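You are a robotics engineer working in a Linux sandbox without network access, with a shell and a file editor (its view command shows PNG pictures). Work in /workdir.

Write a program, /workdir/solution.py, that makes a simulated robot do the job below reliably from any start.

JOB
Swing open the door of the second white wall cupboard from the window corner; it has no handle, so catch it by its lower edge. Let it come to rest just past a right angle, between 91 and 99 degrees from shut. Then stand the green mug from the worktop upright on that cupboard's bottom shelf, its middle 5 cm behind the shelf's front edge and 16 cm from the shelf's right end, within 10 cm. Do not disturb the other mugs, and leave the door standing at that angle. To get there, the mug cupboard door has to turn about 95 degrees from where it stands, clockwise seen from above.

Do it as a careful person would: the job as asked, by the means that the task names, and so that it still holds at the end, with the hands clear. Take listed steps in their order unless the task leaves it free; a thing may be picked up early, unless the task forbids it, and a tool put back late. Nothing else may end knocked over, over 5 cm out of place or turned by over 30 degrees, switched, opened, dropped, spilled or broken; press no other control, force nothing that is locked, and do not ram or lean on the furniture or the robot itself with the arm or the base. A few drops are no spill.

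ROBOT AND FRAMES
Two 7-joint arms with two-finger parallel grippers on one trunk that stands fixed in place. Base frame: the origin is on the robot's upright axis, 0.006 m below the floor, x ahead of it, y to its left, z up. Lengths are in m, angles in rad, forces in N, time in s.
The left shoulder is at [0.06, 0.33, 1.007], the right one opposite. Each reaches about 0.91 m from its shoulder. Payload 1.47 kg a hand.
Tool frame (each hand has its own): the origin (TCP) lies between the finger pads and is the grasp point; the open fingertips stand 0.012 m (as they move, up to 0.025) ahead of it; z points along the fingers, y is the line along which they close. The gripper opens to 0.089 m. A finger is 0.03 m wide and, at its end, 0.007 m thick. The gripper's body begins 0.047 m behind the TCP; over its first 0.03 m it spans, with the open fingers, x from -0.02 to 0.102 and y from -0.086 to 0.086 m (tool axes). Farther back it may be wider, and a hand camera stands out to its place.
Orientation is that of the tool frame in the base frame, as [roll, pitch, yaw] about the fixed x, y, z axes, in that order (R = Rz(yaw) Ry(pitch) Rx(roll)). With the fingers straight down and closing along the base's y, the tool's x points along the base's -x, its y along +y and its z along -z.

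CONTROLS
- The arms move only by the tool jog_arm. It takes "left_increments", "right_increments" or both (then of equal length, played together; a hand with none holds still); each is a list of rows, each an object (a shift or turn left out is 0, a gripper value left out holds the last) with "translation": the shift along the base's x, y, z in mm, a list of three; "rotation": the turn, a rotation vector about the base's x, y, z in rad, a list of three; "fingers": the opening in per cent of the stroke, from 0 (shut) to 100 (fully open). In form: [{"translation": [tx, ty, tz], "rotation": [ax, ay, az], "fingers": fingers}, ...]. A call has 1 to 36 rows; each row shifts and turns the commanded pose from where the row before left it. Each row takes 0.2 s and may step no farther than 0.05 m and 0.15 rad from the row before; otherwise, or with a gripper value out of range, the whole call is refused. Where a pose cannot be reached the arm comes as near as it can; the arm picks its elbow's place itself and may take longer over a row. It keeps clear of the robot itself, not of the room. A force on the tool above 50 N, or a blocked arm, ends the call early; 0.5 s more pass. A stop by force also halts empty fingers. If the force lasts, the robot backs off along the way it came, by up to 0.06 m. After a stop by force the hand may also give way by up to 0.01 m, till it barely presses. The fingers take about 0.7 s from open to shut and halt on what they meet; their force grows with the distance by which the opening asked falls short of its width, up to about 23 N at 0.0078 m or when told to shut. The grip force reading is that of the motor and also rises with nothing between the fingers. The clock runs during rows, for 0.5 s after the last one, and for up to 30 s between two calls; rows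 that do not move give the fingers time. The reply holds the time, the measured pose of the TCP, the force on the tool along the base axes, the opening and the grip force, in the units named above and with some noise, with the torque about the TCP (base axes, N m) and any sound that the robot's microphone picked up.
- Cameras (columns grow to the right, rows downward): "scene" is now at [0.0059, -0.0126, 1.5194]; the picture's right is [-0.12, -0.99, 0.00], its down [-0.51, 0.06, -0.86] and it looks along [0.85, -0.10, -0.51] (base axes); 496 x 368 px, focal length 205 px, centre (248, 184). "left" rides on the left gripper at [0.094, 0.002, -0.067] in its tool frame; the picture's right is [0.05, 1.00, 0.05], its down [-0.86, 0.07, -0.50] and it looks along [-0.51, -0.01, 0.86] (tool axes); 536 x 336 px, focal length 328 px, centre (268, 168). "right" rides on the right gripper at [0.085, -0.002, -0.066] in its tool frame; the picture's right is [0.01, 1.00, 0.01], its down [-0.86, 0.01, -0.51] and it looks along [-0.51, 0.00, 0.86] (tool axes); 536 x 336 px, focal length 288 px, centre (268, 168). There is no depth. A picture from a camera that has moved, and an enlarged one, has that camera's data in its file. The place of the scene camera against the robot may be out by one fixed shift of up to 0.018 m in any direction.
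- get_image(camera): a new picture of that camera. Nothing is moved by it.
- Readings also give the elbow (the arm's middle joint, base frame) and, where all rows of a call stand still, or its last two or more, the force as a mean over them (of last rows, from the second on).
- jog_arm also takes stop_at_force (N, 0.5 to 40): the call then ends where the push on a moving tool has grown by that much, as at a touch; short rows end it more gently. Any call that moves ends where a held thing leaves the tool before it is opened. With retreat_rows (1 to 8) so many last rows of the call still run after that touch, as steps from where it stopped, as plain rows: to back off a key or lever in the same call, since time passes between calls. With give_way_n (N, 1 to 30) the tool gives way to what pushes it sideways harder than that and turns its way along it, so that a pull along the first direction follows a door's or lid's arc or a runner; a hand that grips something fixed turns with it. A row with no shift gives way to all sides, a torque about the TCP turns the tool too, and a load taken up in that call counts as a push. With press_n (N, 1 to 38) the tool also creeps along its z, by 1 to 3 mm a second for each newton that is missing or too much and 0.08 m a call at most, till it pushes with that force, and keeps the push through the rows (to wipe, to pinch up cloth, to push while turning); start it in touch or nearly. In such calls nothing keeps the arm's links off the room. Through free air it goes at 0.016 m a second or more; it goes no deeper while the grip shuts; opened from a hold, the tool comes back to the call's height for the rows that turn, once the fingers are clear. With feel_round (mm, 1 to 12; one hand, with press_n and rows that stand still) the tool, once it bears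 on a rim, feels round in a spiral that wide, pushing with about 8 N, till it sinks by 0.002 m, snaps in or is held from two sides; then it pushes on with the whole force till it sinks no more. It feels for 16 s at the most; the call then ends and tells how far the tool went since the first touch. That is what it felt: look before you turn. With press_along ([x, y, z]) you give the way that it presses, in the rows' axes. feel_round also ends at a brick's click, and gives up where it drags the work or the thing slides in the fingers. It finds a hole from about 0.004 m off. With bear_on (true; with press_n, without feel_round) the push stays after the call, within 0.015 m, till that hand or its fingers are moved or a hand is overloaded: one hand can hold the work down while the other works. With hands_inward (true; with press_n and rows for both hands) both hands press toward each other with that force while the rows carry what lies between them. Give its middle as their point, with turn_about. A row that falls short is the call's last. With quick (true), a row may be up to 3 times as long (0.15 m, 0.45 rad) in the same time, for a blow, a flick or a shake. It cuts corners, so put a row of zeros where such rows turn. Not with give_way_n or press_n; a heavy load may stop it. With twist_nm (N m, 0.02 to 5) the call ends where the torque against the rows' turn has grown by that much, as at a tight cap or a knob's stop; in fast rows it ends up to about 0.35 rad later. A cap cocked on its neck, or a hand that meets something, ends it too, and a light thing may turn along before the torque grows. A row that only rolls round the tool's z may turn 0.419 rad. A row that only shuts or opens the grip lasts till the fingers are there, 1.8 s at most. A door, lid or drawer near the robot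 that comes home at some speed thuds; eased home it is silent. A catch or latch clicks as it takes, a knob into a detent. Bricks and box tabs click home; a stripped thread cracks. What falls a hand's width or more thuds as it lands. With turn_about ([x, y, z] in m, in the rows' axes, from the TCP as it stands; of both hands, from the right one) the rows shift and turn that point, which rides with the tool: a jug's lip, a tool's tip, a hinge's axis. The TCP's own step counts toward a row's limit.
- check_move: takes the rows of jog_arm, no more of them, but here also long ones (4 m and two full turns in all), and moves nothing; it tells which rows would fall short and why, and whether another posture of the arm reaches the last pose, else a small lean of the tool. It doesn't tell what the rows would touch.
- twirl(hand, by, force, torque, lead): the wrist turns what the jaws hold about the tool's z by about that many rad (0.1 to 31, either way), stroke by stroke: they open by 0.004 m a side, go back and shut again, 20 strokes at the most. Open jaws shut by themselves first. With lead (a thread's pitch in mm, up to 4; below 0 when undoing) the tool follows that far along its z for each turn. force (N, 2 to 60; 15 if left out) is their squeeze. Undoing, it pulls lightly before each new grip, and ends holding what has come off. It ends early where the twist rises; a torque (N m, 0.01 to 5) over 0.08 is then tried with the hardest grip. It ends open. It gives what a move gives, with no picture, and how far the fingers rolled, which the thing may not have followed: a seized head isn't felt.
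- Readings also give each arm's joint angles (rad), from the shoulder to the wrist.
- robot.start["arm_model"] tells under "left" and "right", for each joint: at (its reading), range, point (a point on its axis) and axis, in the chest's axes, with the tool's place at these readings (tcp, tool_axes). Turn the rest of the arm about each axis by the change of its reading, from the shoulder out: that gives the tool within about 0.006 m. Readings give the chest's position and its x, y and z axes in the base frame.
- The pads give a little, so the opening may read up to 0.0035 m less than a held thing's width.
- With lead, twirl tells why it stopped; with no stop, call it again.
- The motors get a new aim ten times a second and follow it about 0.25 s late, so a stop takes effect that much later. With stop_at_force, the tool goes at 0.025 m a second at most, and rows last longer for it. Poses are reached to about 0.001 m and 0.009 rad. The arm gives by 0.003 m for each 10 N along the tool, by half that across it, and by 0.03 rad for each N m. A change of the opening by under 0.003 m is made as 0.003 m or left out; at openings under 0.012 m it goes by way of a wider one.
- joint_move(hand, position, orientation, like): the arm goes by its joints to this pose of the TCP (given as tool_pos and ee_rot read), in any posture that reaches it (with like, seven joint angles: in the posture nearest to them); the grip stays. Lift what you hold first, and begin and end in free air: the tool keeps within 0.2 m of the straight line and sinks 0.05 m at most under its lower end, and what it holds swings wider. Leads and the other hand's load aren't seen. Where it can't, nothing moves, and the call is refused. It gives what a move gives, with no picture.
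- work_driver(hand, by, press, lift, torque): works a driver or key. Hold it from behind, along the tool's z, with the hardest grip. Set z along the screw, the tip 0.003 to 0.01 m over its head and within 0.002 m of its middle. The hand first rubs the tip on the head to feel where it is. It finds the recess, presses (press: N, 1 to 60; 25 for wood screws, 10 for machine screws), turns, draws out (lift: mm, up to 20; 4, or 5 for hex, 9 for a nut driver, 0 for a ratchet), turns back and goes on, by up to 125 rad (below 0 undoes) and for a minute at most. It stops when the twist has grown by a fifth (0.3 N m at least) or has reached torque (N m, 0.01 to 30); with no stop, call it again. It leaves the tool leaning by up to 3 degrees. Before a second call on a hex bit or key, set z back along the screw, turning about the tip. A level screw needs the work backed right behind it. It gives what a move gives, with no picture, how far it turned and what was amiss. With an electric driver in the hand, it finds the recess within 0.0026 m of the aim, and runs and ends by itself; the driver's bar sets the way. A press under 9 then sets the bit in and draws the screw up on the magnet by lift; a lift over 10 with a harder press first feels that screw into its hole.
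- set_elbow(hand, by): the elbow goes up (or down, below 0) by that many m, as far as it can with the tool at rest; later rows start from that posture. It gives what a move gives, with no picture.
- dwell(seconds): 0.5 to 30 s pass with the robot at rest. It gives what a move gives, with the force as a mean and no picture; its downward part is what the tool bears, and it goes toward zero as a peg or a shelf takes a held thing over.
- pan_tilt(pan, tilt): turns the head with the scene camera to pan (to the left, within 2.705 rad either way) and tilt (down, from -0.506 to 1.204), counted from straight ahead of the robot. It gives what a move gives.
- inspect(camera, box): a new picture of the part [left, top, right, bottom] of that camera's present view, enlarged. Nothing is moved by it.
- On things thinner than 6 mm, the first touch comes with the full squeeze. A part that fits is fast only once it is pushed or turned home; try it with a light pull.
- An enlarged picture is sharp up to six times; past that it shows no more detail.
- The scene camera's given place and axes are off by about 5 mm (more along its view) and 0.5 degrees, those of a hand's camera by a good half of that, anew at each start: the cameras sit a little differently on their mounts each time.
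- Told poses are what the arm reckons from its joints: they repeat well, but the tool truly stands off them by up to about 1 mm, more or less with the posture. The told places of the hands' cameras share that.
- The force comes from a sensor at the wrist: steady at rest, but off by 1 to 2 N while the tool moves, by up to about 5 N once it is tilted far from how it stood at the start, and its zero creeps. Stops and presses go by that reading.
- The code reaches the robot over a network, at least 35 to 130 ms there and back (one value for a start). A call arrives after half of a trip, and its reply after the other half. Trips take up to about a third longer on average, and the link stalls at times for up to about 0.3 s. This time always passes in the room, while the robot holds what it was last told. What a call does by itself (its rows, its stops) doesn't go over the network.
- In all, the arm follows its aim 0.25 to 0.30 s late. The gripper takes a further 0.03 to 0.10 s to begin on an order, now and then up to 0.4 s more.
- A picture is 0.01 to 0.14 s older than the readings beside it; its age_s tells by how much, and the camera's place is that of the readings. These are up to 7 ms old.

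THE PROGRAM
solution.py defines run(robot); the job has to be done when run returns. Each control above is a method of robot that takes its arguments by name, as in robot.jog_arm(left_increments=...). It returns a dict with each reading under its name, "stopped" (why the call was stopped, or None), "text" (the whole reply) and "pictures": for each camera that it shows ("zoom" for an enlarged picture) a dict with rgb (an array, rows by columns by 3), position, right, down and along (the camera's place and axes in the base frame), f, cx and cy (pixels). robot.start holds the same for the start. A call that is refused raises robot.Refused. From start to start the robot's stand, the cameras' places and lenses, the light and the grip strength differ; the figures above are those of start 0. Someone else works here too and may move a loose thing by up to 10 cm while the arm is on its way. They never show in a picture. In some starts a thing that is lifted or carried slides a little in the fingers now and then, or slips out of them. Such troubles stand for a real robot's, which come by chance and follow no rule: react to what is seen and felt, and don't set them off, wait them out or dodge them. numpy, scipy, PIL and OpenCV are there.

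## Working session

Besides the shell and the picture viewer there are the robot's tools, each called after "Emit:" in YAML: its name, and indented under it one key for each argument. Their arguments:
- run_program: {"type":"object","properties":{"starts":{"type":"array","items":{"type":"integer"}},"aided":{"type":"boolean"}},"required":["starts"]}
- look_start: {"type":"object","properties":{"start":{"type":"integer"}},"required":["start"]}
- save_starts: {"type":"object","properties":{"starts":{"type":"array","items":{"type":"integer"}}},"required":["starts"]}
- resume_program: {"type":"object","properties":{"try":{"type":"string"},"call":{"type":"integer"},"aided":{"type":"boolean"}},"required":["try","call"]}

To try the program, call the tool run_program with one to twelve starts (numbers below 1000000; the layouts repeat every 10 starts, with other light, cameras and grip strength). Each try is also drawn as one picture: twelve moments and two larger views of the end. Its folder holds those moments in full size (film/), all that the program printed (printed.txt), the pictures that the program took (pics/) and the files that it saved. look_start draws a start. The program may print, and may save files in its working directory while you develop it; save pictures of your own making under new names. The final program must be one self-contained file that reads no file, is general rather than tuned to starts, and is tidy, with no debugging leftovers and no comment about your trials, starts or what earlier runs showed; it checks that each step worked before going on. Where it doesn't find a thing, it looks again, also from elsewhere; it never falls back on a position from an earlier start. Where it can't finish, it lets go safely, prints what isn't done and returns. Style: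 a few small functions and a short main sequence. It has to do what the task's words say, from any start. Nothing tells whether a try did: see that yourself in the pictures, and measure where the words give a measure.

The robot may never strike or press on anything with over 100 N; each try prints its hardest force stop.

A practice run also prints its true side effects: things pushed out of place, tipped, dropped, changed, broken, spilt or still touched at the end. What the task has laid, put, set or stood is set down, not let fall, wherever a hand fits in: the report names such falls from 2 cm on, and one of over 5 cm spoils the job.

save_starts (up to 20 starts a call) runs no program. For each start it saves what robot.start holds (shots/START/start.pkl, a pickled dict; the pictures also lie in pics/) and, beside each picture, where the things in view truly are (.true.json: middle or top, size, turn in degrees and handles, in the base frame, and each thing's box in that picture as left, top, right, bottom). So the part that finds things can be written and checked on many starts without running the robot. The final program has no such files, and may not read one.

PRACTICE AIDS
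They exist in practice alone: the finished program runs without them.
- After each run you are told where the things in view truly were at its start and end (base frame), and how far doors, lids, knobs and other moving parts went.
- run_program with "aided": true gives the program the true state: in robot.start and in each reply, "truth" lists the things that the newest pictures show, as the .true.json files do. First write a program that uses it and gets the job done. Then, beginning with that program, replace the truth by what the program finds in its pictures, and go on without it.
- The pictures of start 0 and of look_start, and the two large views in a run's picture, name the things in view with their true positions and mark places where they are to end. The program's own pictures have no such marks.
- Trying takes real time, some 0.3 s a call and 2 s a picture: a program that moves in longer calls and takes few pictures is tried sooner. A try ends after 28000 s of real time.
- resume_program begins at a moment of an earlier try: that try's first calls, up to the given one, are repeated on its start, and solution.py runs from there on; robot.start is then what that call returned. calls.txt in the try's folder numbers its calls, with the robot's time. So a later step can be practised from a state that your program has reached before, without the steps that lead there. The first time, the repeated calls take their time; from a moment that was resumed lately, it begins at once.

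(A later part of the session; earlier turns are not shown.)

```bash
cd /workdir && ls && ls src dev && wc -l src/*.py && cat src/a_core.py
```

```text
dev
pics
runs
shots
solution.py
src
start0
dev:
bk.py
data.py
e1.py
e2.py
e3.py
e4.py
e5.py
e6.py
kin.py
lib.py
mont.py
pk.py
pl.py
study.py
study2.py
study3.py
t_mug.py
t_plan.py
t_plan2.py

src:
a_core.py
b_see.py
c_job.py
d_steps.py
z_aid.py
  254 src/a_core.py
  114 src/b_see.py
   65 src/c_job.py
   70 src/d_steps.py
   48 src/z_aid.py
  551 total
"""Swing the second wall cupboard open by its door's lower edge and stand the green mug inside.

Poses are 4 x 4 matrices in the base frame. The cupboard's own frame has its origin at the foot
of the hinge, with x into the wall, y to the left and z up from the cupboard's underside.
"""
from itertools import accumulate, product

import cv2
import numpy as np
from numpy.linalg import inv, norm
from scipy.optimize import least_squares
from scipy.spatial.transform import Rotation

DOOR_GOAL = 95.0                            # degrees from shut
DOOR_WIDTH, DOOR_HEIGHT = 0.555, 0.91
LIP = 0.010                                 # the door's lower edge hangs this far under the cupboard
SHELF_FRONT, SHELF_TOP, SHELF_END = 0.03, 0.018, 0.02 - DOOR_WIDTH
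MUG_HEIGHT, MUG_MOUTH = 0.092, 0.035
MUG_MIDDLE = np.array([0, 0, MUG_HEIGHT / 2])
MUG_OUTLINE = ((0.031, 0), (0.035, 0.008), (0.039, MUG_HEIGHT))     # radius, height
MUG_HANDLE = np.array([(0.036, 0, 0.076), (0.062, 0, 0.076), (0.073, 0, 0.066),
                       (0.073, 0, 0.042), (0.06, 0, 0.028), (0.034, 0, 0.024)])
RING = np.array([(np.cos(angle), np.sin(angle), 0) for angle in np.radians(range(0, 360, 10))])
HOOK = (-0.015, 0, 0.025)                   # upper corner of the shut fingers, in tool axes


class Unfinished(Exception):
    """A step failed for good."""


# ---------------------------------------------------------------- geometry

def pose(point=(0, 0, 0), yaw=0.0, lean=0.0, roll=0.0):
    """The pose at a point whose z leans from upright toward yaw and is then rolled (degrees)."""
    matrix = np.eye(4)
    matrix[:3, :3] = Rotation.from_euler("ZYZ", [yaw, lean, roll], degrees=True).as_matrix()
    matrix[:3, 3] = point
    return matrix


RESTS = [pose(), pose(lean=90, roll=62), pose(lean=90, roll=-62)]


def shifted(start, shift):
    return pose(shift) @ start


def apply(frame, points):
    return np.asarray(points) @ frame[:3, :3].T + frame[:3, 3]


def offset(start, end):
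    """The shift and the rotation vector that lead from one pose to another."""
    return end[:3, 3] - start[:3, 3], Rotation.from_matrix(end[:3, :3] @ start[:3, :3].T).as_rotvec()


def line(start, end, count):
    """So many evenly spaced poses after start, up to end."""
    shift, turn = offset(start, end)
    parts = np.arange(1, count + 1)[:, None] / count
    poses = np.tile(start, (count, 1, 1))
    poses[:, :3, :3] = Rotation.from_rotvec(parts * turn).as_matrix() @ start[:3, :3]
    poses[:, :3, 3] += parts * shift
    return list(poses)


def box_gap(points, low, high):
    """Distance of points from a box, below zero inside it."""
    out = np.maximum(np.subtract(low, points), np.subtract(points, high))
    return norm(np.maximum(out, 0), axis=-1) + np.minimum(out.max(-1), 0)


class Room:
    """The cupboard's frame, its door's angle and the worktop's height in that frame."""

    def __init__(self, frame):
        self.frame, self.door, self.worktop = frame, 0.0, -0.42

    def gaps(self, points, swing_to):
        """Distances of points from the wall cupboards, the worktop, and where things stand on it.

        The door goes along with the last of each set of points, up to the angle swing_to.
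        """
        local = apply(inv(self.frame), points)
        x, y, z = np.moveaxis(local, -1, 0)
        angle = np.clip(np.arctan2(-x, -y)[..., -1:], *np.radians(sorted([self.door, swing_to])))
        on_door = np.stack([x * np.cos(angle) - y * np.sin(angle), x * np.sin(angle) + y * np.cos(angle), z], -1)
        door = box_gap(on_door, [0, -DOOR_WIDTH, -LIP], [0.02, 0, 9])
        cupboards = box_gap(local, [0, -9, -LIP], [9, 9, 9])
        if self.door > 45:
            cupboards = np.maximum(cupboards, -box_gap(local, [-9, SHELF_END, SHELF_TOP], [0.2, 0, 0.29]))
        tall = box_gap(local, [-0.08, -9, -9], [9, 9, self.worktop + 0.23])
        low = box_gap(local, [-0.26, -9, -9], [9, 9, self.worktop + 0.1])
        return np.minimum(door, cupboards), z - self.worktop, np.minimum(tall, low)


# ---------------------------------------------------------------- arms

class Arm:
    """One arm: its readings, its moves, and its kinematics for many postures at once."""

    def __init__(self, body, hand):
        self.body, self.hand = body, hand
        model, chest = body.readings["arm_model"][hand], body.readings["chest position"]
        self.zero = np.array(model["at"])
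        self.low, self.high = np.transpose(model["range"])
        self.low[3] = 0.45                  # the elbow stays a little bent
        self.pivots = np.add(model["point"], chest)
        self.axes = np.array(model["axis"]) / norm(model["axis"], axis=1, keepdims=True)
        self.twists = np.zeros((7, 4, 4))
        self.twists[:, :3, :3] = np.cross(np.eye(3), self.axes[:, None])
        self.twists[:, :3, 3] = np.cross(self.pivots, self.axes)
        self.home = pose(np.add(model["tcp"], chest))
        self.home[:3, :3] = Rotation.from_matrix(np.transpose(model["tool_axes"])).as_matrix()
        shoulder, upper, elbow, wrist, flange = self.pivots[[1, 2, 3, 4, 6]]
        back = self.axes[4] * np.sign(self.axes[4] @ (elbow - wrist))
        balls = [(2, (shoulder + upper) / 2, 0.07), (2, upper, 0.06), (3, elbow, 0.075),
                 (3, wrist + 0.22 * back, 0.05), (4, wrist + 0.12 * back, 0.055), (4, wrist, 0.07), (5, flange, 0.05)]
        balls += [(6, apply(self.home, centre), radius) for centre, radius in (
            ((0, 0, -0.12), 0.045), ((0.085, 0, -0.07), 0.03), ((0, 0.06, -0.07), 0.025),
            ((0, -0.06, -0.07), 0.025), ((0, 0, 0), 0.045))]
        self.links, self.centres, self.radii = map(np.array, zip(*balls))

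    def read(self, name):
        return np.array(self.body.readings[f"{self.hand}_{name}"])

    def tool(self):
        matrix = pose(self.read("tool_pos"))
        matrix[:3, :3] = Rotation.from_euler("xyz", self.read("ee_rot")).as_matrix()
        return matrix

    def frames(self, postures):
        turn = (np.atleast_2d(postures) - self.zero).T[..., None, None]
        twists = self.twists[:, None]
        steps = np.eye(4) + np.sin(turn) * twists + (1 - np.cos(turn)) * (twists @ twists)
        return np.stack(list(accumulate(steps, np.matmul)), 1)

    def balls(self, postures):
        """Centres of the balls that cover the arm; the last five are the hand's."""
        frames = self.frames(postures)[:, self.links]
        return np.einsum("nbij,bj->nbi", frames[..., :3, :3], self.centres) + frames[..., :3, 3]

    def follow(self, postures, goals, rounds):
        """Track the goals with the least joint motion, as jog_arm does; gives postures and misses."""
        for _ in range(rounds):
            frames = self.frames(postures)
            tools = frames[:, -1] @ self.home
            axes = np.einsum("nkij,kj->nki", frames[..., :3, :3], self.axes)
            pivots = np.einsum("nkij,kj->nki", frames[..., :3, :3], self.pivots) + frames[..., :3, 3]
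            miss = np.hstack([goals[:, :3, 3] - tools[:, :3, 3],
                              0.15 * np.cross(tools[:, :3, :3], goals[:, :3, :3], axis=1).sum(2)])
            rates = np.concatenate([np.cross(axes, tools[:, None, :3, 3] - pivots), 0.3 * axes], 2)
            step = (rates @ np.linalg.solve(rates.swapaxes(1, 2) @ rates + 2e-4 * np.eye(6), miss[..., None]))[..., 0]
            postures = np.clip(postures + step / np.maximum(1, 2 * abs(step).max(1, keepdims=True)), self.low, self.high)
        return postures, norm(self.frames(postures)[:, -1] @ self.home - goals, axis=(1, 2))

    def jog(self, rows, **options):
        """Play rows of any number; tells whether they were stopped."""
        return any(self.body.call("jog_arm", **{f"{self.hand}_increments": rows[first:first + 36]}, **options)["stopped"]
                   for first in range(0, len(rows), 36))

    def move(self, way, step=0.04, **options):
        """Go through the poses of a way; tells whether the last one was reached without a stop."""
        rows = []
        for start, end in zip([self.tool(), *way], way):
            shift, turn = offset(start, end)
            count = int(max(norm(shift) / step, norm(turn) / min(0.14, 4 * step))) + 1
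            rows += [{"translation": list(1000 * shift / count), "rotation": list(turn / count)}] * count
        if self.jog(rows, **options):
            return False
        shift, turn = offset(self.tool(), way[-1])
        return norm(shift) < 0.008 and norm(turn) < 0.05

    def grip(self, opening):
        self.jog([{"fingers": opening}])


class Body:
    """The robot with its newest readings."""

    def __init__(self, robot):
        self.robot, self.readings = robot, dict(robot.start)
        self.right, self.left = Arm(self, "right"), Arm(self, "left")

    def call(self, control, **arguments):
        reply = getattr(self.robot, control)(**arguments)
        self.readings.update(reply)
        return reply

    def look(self, camera, box=None):
        reply = self.call("inspect", camera=camera, box=box) if box else self.call("get_image", camera=camera)
        return View(reply["pictures"]["zoom" if box else camera])

    def face(self, point):
        x, y, z = np.subtract(point, self.readings["chest position"]) - [0, 0, 0.55]
        self.call("pan_tilt", pan=np.arctan2(y, x), tilt=np.clip(np.arctan2(-z, np.hypot(x, y)), -0.5, 1.2))


# ---------------------------------------------------------------- planning

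def strain(arm, room, postures, swing_to):
    """How badly postures near the joints' ends, the room and the rest of the robot.

    swing_to is None on free ways; at work it is the door's last angle, and the fingers may touch.
    """
    balls = arm.balls(postures)
    other = arm.body.left if arm is arm.body.right else arm.body.right
    cupboards, worktop, things = room.gaps(balls, room.door if swing_to is None else swing_to)
    mast = norm(balls[..., :2], axis=-1) - 0.08
    stand = box_gap(balls, arm.pivots[0] - [0, 0, 1], arm.pivots[0]) - 0.07
    twin = (norm(balls[:, :, None] - other.balls(other.read("joint angles")), axis=-1) - other.radii).min(-1)
    stand[:, :3] = worktop[:, 0] = 1
    if swing_to is not None:
        cupboards[:, -1] = worktop[:, -1] = 1
        things[:, -6:] = 1
    hard = np.minimum(cupboards, worktop) - arm.radii
    soft = np.min([things, mast, stand, twin], 0) - arm.radii
    margins = np.minimum(postures - arm.low, arm.high - postures)
    return ((np.maximum(0, 0.05 - hard) / 0.03) ** 4 + (np.maximum(0, 0.04 - soft) / 0.04) ** 2).sum(1) + (
        10 * np.maximum(0, 0.45 - margins) ** 2).sum(1)


def rehearse(arm, room, postures, ways, swing_to=None):
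    """The cost of following one way from each posture, and the postures at their ends."""
    cost = 0
    for goals in ways.swapaxes(0, 1):
        reached, miss = arm.follow(postures, goals, 4)
        cost = cost + strain(arm, room, reached, swing_to) + 100 * (miss > 0.004) + ((reached - postures) ** 2).sum(1)
        postures = reached
    return cost, postures


def plan(arm, room, ways, prices=0.0, swing_to=None):
    """Choose the best of some ways, and a free lead to its start that leaves the arm well posed for it.

    Gives the cost (over 100 where nothing will do), the way's index and the lead's poses.
    """
    ways, random, now = np.array(ways), np.random.default_rng(0), arm.read("joint angles")
    prices, swing_to = np.broadcast_to(prices, len(ways)), swing_to or room.door
    picks = np.arange(2000) % len(ways)
    seeds = 0.85 * random.uniform(arm.low, arm.high, (len(picks), 7))
    seeds[:len(ways)] = now
    goals, _ = arm.follow(seeds, ways[picks, 0], 25)
    cost = rehearse(arm, room, goals, ways[picks], swing_to)[0] + prices[picks] + 0.5 * norm(goals - now, axis=1)
    best = np.repeat(np.argsort(cost)[:40], 15)
    picks, goals = picks[best], goals[best]
    bows = random.normal(size=goals.shape) * np.tile(np.linspace(0, 0.7, 15), 40)[:, None]
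    leads = np.stack([arm.frames(now + part * (goals - now) + np.sin(np.pi * part) * bows)[:, -1] @ arm.home
                      for part in np.linspace(0, 1, 26)[1:]], 1)
    leads[:, -1] = ways[picks, 0]
    cost, arrived = rehearse(arm, room, np.tile(now, (len(leads), 1)), leads)
    cost += norm(np.diff(leads[..., :3, 3], axis=1), axis=2).sum(1) + prices[picks]
    cost += rehearse(arm, room, arrived, ways[picks], swing_to)[0]
    return cost.min(), picks[cost.argmin()], list(leads[cost.argmin()])
```

```bash
cd /workdir && cat src/b_see.py src/c_job.py
```

```text
# ---------------------------------------------------------------- seeing

class View:
    """A picture with its camera."""

    def __init__(self, picture):
        self.rgb = np.asarray(picture["rgb"], np.float32)
        self.eye, self.focal = np.array(picture["position"]), picture["f"]
        axes = Rotation.from_matrix([picture["right"], picture["down"], picture["along"]]).as_matrix()
        self.lens = np.array([[self.focal, 0, picture["cx"] - 0.5], [0, self.focal, picture["cy"] - 0.5], [0, 0, 1]]) @ axes

    def project(self, points):
        seen = (points - self.eye) @ self.lens.T
        return seen[..., :2] / np.maximum(seen[..., 2:], 1e-3)

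    def rays(self, pixels):
        rays = np.insert(pixels, 2, 1, axis=-1) @ inv(self.lens).T
        return rays / norm(rays, axis=-1, keepdims=True)


def green_share(view):
    """How green each pixel is, from 0 to 1, with the light's colour taken out; and where it is too dark to tell."""
    rgb = cv2.GaussianBlur(view.rgb, (0, 0), 0.8)
    white = np.median(rgb[rgb.min(-1) > np.median(rgb.min(-1))], axis=0)
    red, green, blue = np.moveaxis(rgb / white, -1, 0)
    excess = ((green - np.maximum(red, blue)) / (green + 0.15)).astype(np.float32)
    share = np.clip(2 * excess / np.maximum(cv2.dilate(excess, np.ones((5, 5))), 0.12) - 0.5, 0, 1)
    dark = cv2.dilate((green < 0.13).astype(np.uint8), np.ones((3, 3))) > 0
    return share * ~dark, dark


class MugOutline:
    """A green patch in a picture, cut out and scaled down, to lay poses of the mug over."""

    def __init__(self, view, share, dark, box):
        self.view, self.scale = view, 80 / max(box[2:4])
        self.corner, self.size = box[:2] - 20 / self.scale, (box[2:4] * self.scale).astype(int) + 40
        cut = self.scale * np.column_stack([np.eye(2), -self.corner])
        self.known = cv2.warpAffine(1 - dark.astype(np.float32), cut, self.size) > 0.99
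        self.seen = cv2.warpAffine(share, cut, self.size) * self.known

    def drawn(self, mug):
        """Where the mug would show green."""
        def pixels(points):
            places = (self.view.project(apply(mug, points)) - self.corner) * self.scale
            return np.clip(16 * (3 * places + 1), -1e5, 1e5).astype(np.int32)

        eye, canvas = apply(inv(mug), self.view.eye), np.zeros(3 * self.size[::-1], np.uint8)
        thickness = int(min(0.03 * self.scale * self.view.focal / norm(eye), 200)) + 1
        cv2.polylines(canvas, [pixels(MUG_HANDLE)], False, 255, thickness, shift=4)
        body = np.vstack([RING * radius + [0, 0, height] for radius, height in MUG_OUTLINE])
        cv2.fillConvexPoly(canvas, cv2.convexHull(pixels(body)), 255, shift=4)
        if eye[2] > MUG_HEIGHT:
            cv2.fillConvexPoly(canvas, pixels(RING * MUG_MOUTH + [0, 0, MUG_HEIGHT]), 0, shift=4)
        return cv2.resize(canvas, self.size, interpolation=cv2.INTER_AREA) * self.known / np.float32(255)

    def misfit(self, mug, blur=1):
        return cv2.GaussianBlur(self.drawn(mug) - self.seen, (0, 0), blur)[::2, ::2].ravel()

    def doubt(self, mug):
        """The misfit as a share of all the green."""
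        return (self.misfit(mug) ** 2).sum() / (cv2.GaussianBlur(self.seen, (0, 0), 1)[::2, ::2] ** 2).sum()

    def laid_over(self, mug, distance):
        """The mug shifted so that it shows as large as the patch, and at its place."""
        def middle(image):
            moments = cv2.moments(image)
            return np.array([moments["m10"], moments["m01"]]) / (moments["m00"] + 1) / self.scale

        pixel = self.corner + middle(self.seen)
        for _ in range(4):
            mug = shifted(mug, self.view.eye + distance * self.view.rays(pixel) - apply(mug, MUG_MIDDLE))
            drawn = self.drawn(mug)
            pixel = pixel + middle(self.seen) - middle(drawn)
            distance *= np.sqrt((drawn.sum() + 1) / self.seen.sum())
        return mug

    def fitted(self, mug):
        """The best pose near the given one, found from coarse to fine."""
        def moved(change):
            turn = pose(change[:3] / 1000)
            turn[:3, :3] = Rotation.from_rotvec(change[3:] / 50).as_matrix()
            return mug @ pose(MUG_MIDDLE) @ turn @ pose(-MUG_MIDDLE)

        def misfit(change, blur):
            return self.misfit(moved(change), blur)

        def slopes(change, blur):
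            return np.transpose([misfit(change + step, blur) - misfit(change - step, blur) for step in np.eye(6)]) / 2

        for blur in (5, 1):
            mug = moved(least_squares(misfit, np.zeros(6), slopes, x_scale=3, ftol=3e-3, max_nfev=15, args=[blur]).x)
        return mug


def see_mug(view, near, reach, guess=None):
    """The green mug's pose if it shows within reach of a point, else None. With no guess, it may rest in any way."""
    share, dark = green_share(view)
    _, _, boxes, middles = cv2.connectedComponentsWithStats(cv2.dilate((share > 0.5).astype(np.uint8), np.ones((5, 5))))
    distance = norm(near - view.eye)
    areas = boxes[:, 4] * (norm(np.cross(view.rays(middles), near - view.eye), axis=1) < reach)
    areas[0] = 0
    if areas.max() < 0.05 * (MUG_HEIGHT * view.focal / distance) ** 2:
        return None
    outline = MugOutline(view, share, dark, boxes[areas.argmax()])
    guesses = [guess] if guess is not None else sorted(
        (outline.laid_over(pose(yaw=yaw) @ rest, distance) for yaw, rest in product(range(0, 360, 15), RESTS)),
        key=outline.doubt)[:6]
    mug = min(map(outline.fitted, guesses), key=outline.doubt)
    see_mug.score = outline.doubt(mug)
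    see_mug.outline = outline
    return mug


# ---------------------------------------------------------------- the door

def hooked(room, angle, radius, yaw, depth, height=0.0):
    """The hand's pose with the tip of its shut fingers so deep behind the door's face at this angle."""
    return room.frame @ pose(apply(pose(yaw=-angle), [depth, -radius, height]), yaw, 60) @ inv(pose(HOOK))


def swing_way(room, end, radius, first_yaw, last_yaw):
    """From free air under the lower edge, up beside it, along the door's arc, and down away from it."""
    side, first_radius = np.sign(end - room.door), DOOR_WIDTH - 0.075
    first = [hooked(room, room.door, first_radius, first_yaw, *spot)
             for spot in ((0.045 * side, -0.09), (-0.04, -0.04), (0.045 * side, -0.035), (0.045 * side, 0))]
    if room.door == 0:
        first[0] = room.frame @ pose((-0.11, -DOOR_WIDTH - 0.045, -0.06), 60, 75)     # looks up at the door's corner
    else:
        first[1] = first[0]
    arc = [hooked(room, room.door + part * (end - room.door), first_radius + early * (radius - first_radius),
                  first_yaw + early * (last_yaw - first_yaw), 0.012 * side)
           for part, early in zip(np.linspace(0, 1, 11), np.minimum(1, np.linspace(0, 1.6, 11)))]
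    return first + arc + [hooked(room, end, radius, last_yaw, 0.05 * side, height) for height in (-0.02, -0.1)]


def plan_swing(arm, room):
    """The best swing of this arm toward the goal, which it need not reach."""
    x, y, _ = apply(inv(room.frame), arm.pivots[0])
    bearing, shut = np.degrees(np.arctan2(0.03 - y, -0.42 - x)), room.door == 0
    ends = [end for end in (DOOR_GOAL, DOOR_GOAL - 1.5, 80, 65) if end == DOOR_GOAL or end > room.door + 20]
    choices = [(end, DOOR_WIDTH - inset, 60 if shut else bearing + turn, bearing + turn)
               for end, inset, turn in product(ends, (0.075, 0.13, 0.19) if shut else (0.075,), (-20, 0, 20, 35))]
    cost, index, lead = plan(arm, room, [swing_way(room, *choice) for choice in choices],
                             [2 * (DOOR_GOAL - choice[0]) for choice in choices], DOOR_GOAL)
    return cost, arm, lead, choices[index]


# ---------------------------------------------------------------- the mug

def approach_way(mug, hold):
    """From a look over the mug's rim, down to just before it, and round it."""
    return [shifted(mug @ hold @ pose((0, 0, -0.1)), [0, 0, 0.05]), mug @ hold @ pose((0, 0, -0.065)), mug @ hold]


def carry_way(room, mug, hold, yaw, aside):
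    """Up from the mug's place, round the cupboard's lower edge and in over the shelf, heading at yaw."""
    x, y, z = apply(inv(room.frame), mug[:3, 3])
    spot = np.array([SHELF_FRONT + 0.045, SHELF_END + 0.155 - aside, SHELF_TOP + 0.03])
    turn = yaw - np.degrees(np.arctan2(hold[1, 2], hold[0, 2]))
    lifted = shifted(mug, [0, 0, 0.05])
    clear = shifted(mug, room.frame[:3, :3] @ [min(0, -0.12 - x), 0, 0.2])
    before = room.frame @ pose([-0.12, spot[1] - 0.18 * np.tan(np.radians(yaw)) / 2, spot[2]], turn)
    inside = room.frame @ pose(spot, turn)
    return [place @ hold for place in [lifted, *line(lifted, clear, 2), *line(clear, before, 5), *line(before, inside, 3)]]


def plan_grasp(arm, room, mug):
    """The side grip that suits both the mug's place and the shelf; gives the cost, the lead and the grip."""
    holds, ways, prices = [], [], []
    for turn, tilt, yaw, aside in product((-55, -40, -20, 0, 20, 40, 55), (5, 13, 22), (0, 15, 28), (0, 0.04)):
        hold = pose((0, 0, MUG_HEIGHT - 0.027), turn, 90 + tilt, 180) @ pose((0, 0, -0.004))
        holds.append(hold)
        ways.append(approach_way(mug, hold) + carry_way(room, mug, hold, yaw, aside))
        prices.append(50 * aside)
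    cost, index, lead = plan(arm, room, ways, prices)
    return cost, lead, holds[index], ways[index]
```

```bash
cd /workdir && cat src/d_steps.py src/z_aid.py; cat dev/data.py dev/t_mug.py dev/pk.py
```

```text
def swing(body, room):
    """Hook the door's lower edge and lead it toward the goal, as far as the better arm gets."""
    cost, arm, lead, choice = min((plan_swing(arm, room) for arm in (body.right, body.left)), key=lambda found: found[0])
    print('swing', arm.hand, cost, choice)
    arm.grip(0)
    if cost > 100 or not arm.move(lead):
        raise Unfinished("no hand gets under the door")
    way = swing_way(room, *choice)
    if room.door == 0:
        refine_cupboard(body, room)
        way = swing_way(room, *choice)
        arm.move([*way[1:3], shifted(way[3], [0, 0, -0.02])], 0.02)
        if arm.move([shifted(way[3], [0, 0, 0.025])], 0.002, stop_at_force=4):
            raise Unfinished("the cupboard's underside is not where it was seen")
        print('touch', arm.tool()[2, 3] - way[3][2, 3])
        room.frame[2, 3] += arm.tool()[2, 3] - way[3][2, 3] - 0.002
        way = swing_way(room, *choice)
    else:
        arm.move(way[1:3], 0.02)
    arm.move(way[3:5], 0.01) and arm.move(way[5:-3], 0.015) and arm.move(way[-3:-2], 0.004)
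    arm.move(way[-2:], 0.02)


def run(robot):
    body = Body(robot)
    arm = body.right
    room = find_cupboard(body)
    for _ in range(3):
        swing(body, room)
        room.door = door_angle(body, room)
        print('door', room.door)
        if abs(room.door - DOOR_GOAL) < 2.5:
            break
    mug = find_mug(body, room)
    for _ in range(3):
        cost, lead, hold, way = plan_grasp(arm, room, mug)
        print('grasp', cost, hold)
        arm.grip(100)
        print(arm.move(lead))
        seen = see_mug(body, room, 'hover')
        moved, mug = norm(seen[:3, 3] - mug[:3, 3]), seen
        print('moved', moved, inv(room.frame) @ mug)
        if moved > 0.02:
            continue
        print(arm.move(approach_way(mug, hold)[1:2]))
        seen = see_mug(body, room, 'near')
        moved, mug = norm(seen[:3, 3] - mug[:3, 3]), seen
        if moved > 0.02:
            print('moved late', moved)
            arm.move(way[:1])
            continue
        print(arm.move(approach_way(mug, hold)[2:], 0.01, stop_at_force=5))
        see_mug(body, room, 'round')
        break
    arm.grip(0)
    print('width', arm.read('width'), arm.read('finger_force'))
    see_mug(body, room, 'shut')
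    for k, p in enumerate(way[3:]):
        ok = arm.move([p], 0.02)
        print(k, ok, body.readings['stopped'], arm.read('width'), arm.read('wrist_force'), arm.read('joint angles'))
        if k in (0, 2, 7, 10):
            see_mug(body, room, f'carry{k}')
    print(arm.move([shifted(arm.tool(), [0, 0, -0.05])], 0.002, stop_at_force=4), arm.read('wrist_force'))
    see_mug(body, room, 'down')
    arm.grip(100)
    arm.move([arm.tool() @ pose((0, 0, -0.07)), arm.tool() @ pose((0, 0, -0.15))], 0.02)
    see_mug(body, room, 'after')
    door_angle(body, room)


import pickle
from PIL import Image
np.set_printoptions(precision=3, suppress=True, linewidth=170)
COUNT = [0]
def snap(body, name, camera, box=None, extra=None):
    reply = body.call("inspect", camera=camera, box=box) if box else body.call("get_image", camera=camera)
    pic = reply["pictures"]["zoom" if box else camera]
    COUNT[0] += 1
    pickle.dump((pic, reply.get('truth'), {k: v for k, v in body.readings.items() if k not in ('pictures', 'truth')}, TRUE), open(f'{COUNT[0]:02d}_{name}.pkl', 'wb'))
    return reply
def thing(reply, name):
    t = reply['truth']; t = t['things'] if isinstance(t, dict) else t
    return next((x for x in t if x['name'] == name), None)
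TRUE = {}
def find_cupboard(body):
    d = thing(body.robot.start, 'mug cupboard door')
    p = np.array(d['pivot']); u = np.array(d['centre']) - p
    TRUE['frame'] = pose(p, np.degrees(np.arctan2(u[1], u[0]) + np.pi / 2 - np.arctan2(0.009, 0.277)))
    body.call('pan_tilt', pan=body.readings['head pan, tilt'][0], tilt=0.1)
    snap(body, 'first', 'scene')
    return Room(TRUE['frame'].copy())
def refine_cupboard(body, room):
    snap(body, 'lip', 'right')
def true_mug(reply):
    m = thing(reply, 'mug')
    if m is None: return None
    a = np.radians(m['yaw'])
    return pose([m['centre'][0] - 0.0195 * np.cos(a), m['centre'][1] - 0.0195 * np.sin(a), m['foot_top_z'][0]], m['yaw'])
def find_mug(body, room):
    body.face(apply(room.frame, [-0.1, -0.5, -0.38]))
    snap(body, 'top', 'scene'); snap(body, 'topzoom', 'scene', [186, 138, 310, 230])
    return true_mug(body.robot.start)
def see_mug(body, room, name):
    r = snap(body, name, 'right')
    m = true_mug(r); t = thing(r, 'mug'); print(name, t and (t['centre'], t['yaw'], t['tilt'], t['foot_top_z']), t and apply(inv(body.right.tool()), t['centre']))
    return m
def door_angle(body, room):
    body.face(apply(room.frame, [-0.2, -0.1, 0.4]))
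    return thing(snap(body, 'door', 'scene'), 'mug cupboard door')['now']

_run = run
def run(robot):
    import io, contextlib, traceback
    with open('log.txt', 'w') as f, contextlib.redirect_stdout(f):
        try: _run(robot)
        except Exception: traceback.print_exc(file=f)
import sys,glob,pickle,time,re,warnings
warnings.simplefilter('ignore')
exec(open('/workdir/src/a_core.py').read()); exec(open('/workdir/src/b_see.py').read())
from PIL import Image,ImageDraw
from pk import grid
np.set_printoptions(precision=3,suppress=True,linewidth=170)
def load(f):
    pic,truth,rd,T=pickle.load(open(f,'rb'))
    return View(pic),truth,rd,T.get('frame')
def files(name,runs='*'):
    return sorted(glob.glob(f'/workdir/runs/{runs}/[0-9][0-9]_{name}.pkl'))
def green_truth(truth):
    m=next((x for x in truth if x['name']=='mug'),None)
    if m is None: return None
    a=np.radians(m['yaw'])
    return pose([m['centre'][0]-0.0195*np.cos(a),m['centre'][1]-0.0195*np.sin(a),m['centre'][2]-0.046],m['yaw'])
def img(v): return Image.fromarray(v.rgb.astype('uint8'))
from data import *
name=sys.argv[1]; track=len(sys.argv)>2
ims=[];E=[]
for f in files(name):
    v,t,rd,T=load(f); M=green_truth(t)
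    if M is None: continue
    t0=time.time()
    m=see_mug(v,apply(M,MUG_MIDDLE)+[0.02,0.02,0],0.15,M@pose([0.004,0.003,0.002],8) if track else None)
    if m is None: print(f,None); continue
    d=apply(m,MUG_MIDDLE)-apply(M,MUG_MIDDLE); tool=Rotation.from_euler('xyz',rd['right_ee_rot']).as_matrix()
    fw=tool[:,2]*[1,1,0]; fw/=norm(fw); e=np.array([d@fw,d@tool[:,1],d[2]])*1000
    rel=inv(M)@m; E.append(np.r_[e,np.degrees([m[:3,2]@fw,m[:3,2]@tool[:,1],np.arctan2(rel[1,0],rel[0,0])])])
    print(f[14:],E[-1].round(1),'score %.3f  %.1fs'%(see_mug.score,time.time()-t0))
    o=see_mug.outline; s,dr,k=o.seen,o.drawn(m),o.known; ims.append(Image.fromarray((np.dstack([s,dr,0.3*~k])*255).astype('uint8')).resize((s.shape[1]*3//2,s.shape[0]*3//2)))
print(np.median(E,0),np.std(E,0))
grid(ims,'/tmp/m.png',8)
import sys,pickle,glob,numpy as np
from PIL import Image,ImageDraw
def sheet(files,out,cols=3,scale=1.0):
    ims=[]
    for f in files:
        im=Image.fromarray(np.asarray(pickle.load(open(f,'rb'))[0]['rgb']).astype('uint8'))
        im=im.resize((int(im.width*scale),int(im.height*scale)),Image.LANCZOS)
        ImageDraw.Draw(im).text((3,3),f[-32:],fill=(255,0,0)); ims.append(im)
    grid(ims,out,cols)
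def grid(ims,out,cols):
    w=max(i.width for i in ims);h=max(i.height for i in ims)
    W=Image.new('RGB',(w*cols,h*((len(ims)+cols-1)//cols)))
    for k,i in enumerate(ims): W.paste(i,((k%cols)*w,(k//cols)*h))
    W.save(out)
if __name__=='__main__': sheet(sys.argv[4:],sys.argv[1],int(sys.argv[2]),float(sys.argv[3]))
```

```bash
cd /workdir && ls runs | head -80; ls runs/*014* | head -60; ls shots/0 shots/0/pics; cat shots/0/pics/*scene*.true.json | head -c 5000
```

```text
002_start1
003_start0
004_start0
005_start1
006_start1
007_start1
008_start1
009_start1
010_start1
011_start1
012_start0
012_start1
013_start2
013_start3
013_start4
013_start5
013_start6
013_start7
013_start8
013_start9
014_start10
014_start11
014_start13
014_start15
014_start16
014_start17
014_start19
014_start20
014_start23
014_start25
014_start29
014_start32
runs/014_start10:
01_first.pkl
02_lip.pkl
03_door.pkl
04_top.pkl
05_topzoom.pkl
06_hover.pkl
07_near.pkl
08_round.pkl
09_shut.pkl
10_carry0.pkl
11_carry2.pkl
12_carry7.pkl
13_carry10.pkl
14_down.pkl
15_after.pkl
16_door.pkl
calls.txt
film
film.png
log.txt
pics
printed.txt
solution.py

runs/014_start11:
01_first.pkl
02_lip.pkl
03_door.pkl
04_top.pkl
05_topzoom.pkl
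06_hover.pkl
07_near.pkl
08_round.pkl
09_shut.pkl
10_carry0.pkl
11_carry2.pkl
12_carry7.pkl
13_carry10.pkl
14_down.pkl
15_after.pkl
16_door.pkl
calls.txt
film
film.png
log.txt
pics
printed.txt
solution.py

runs/014_start13:
01_first.pkl
02_lip.pkl
03_door.pkl
04_top.pkl
05_topzoom.pkl
06_hover.pkl
07_near.pkl
08_round.pkl
09_shut.pkl
shots/0:
pics
start.pkl

shots/0/pics:
000_left.json
000_left.png
000_left.true.json
000_right.json
000_right.png
000_right.true.json
000_scene.json
000_scene.png
000_scene.true.json
{"time_s": 0.0, "things": [{"name": "mug cupboard door", "centre": [0.828, -0.242, 1.796], "handles": [[0.721, -0.358, 1.337]], "moves": "turns", "axis": [0.0, 0.0, -1.0], "pivot": [0.999, -0.024, 1.341], "now": 0.0, "shut_open": [0.0, 100.0], "box": [222, 0, 393, 127]}, {"name": "mug", "centre": [0.565, -0.387, 0.962], "size": [0.117, 0.078, 0.092], "yaw": -40.0, "tilt": 0, "foot_top_z": [0.916, 1.008], "handles": [[0.604, -0.42, 0.969]], "box": [314, 214, 340, 245]}]}
```

View /workdir/start0/pics/000_scene.png

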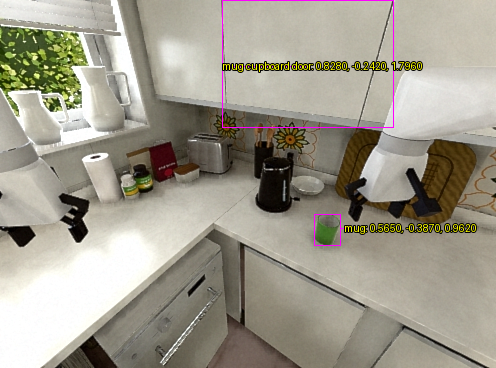

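```bash
cd /workdir/dev && python pk.py /tmp/a.png 4 0.9 ../runs/012_start*/01_first.pkl ../runs/013_start*/01_first.pkl ../runs/014_start{10,11}/01_first.pkl && python pk.py /tmp/b.png 4 0.85 ../runs/014_start*/02_lip.pkl
```

```text
(no output)
```

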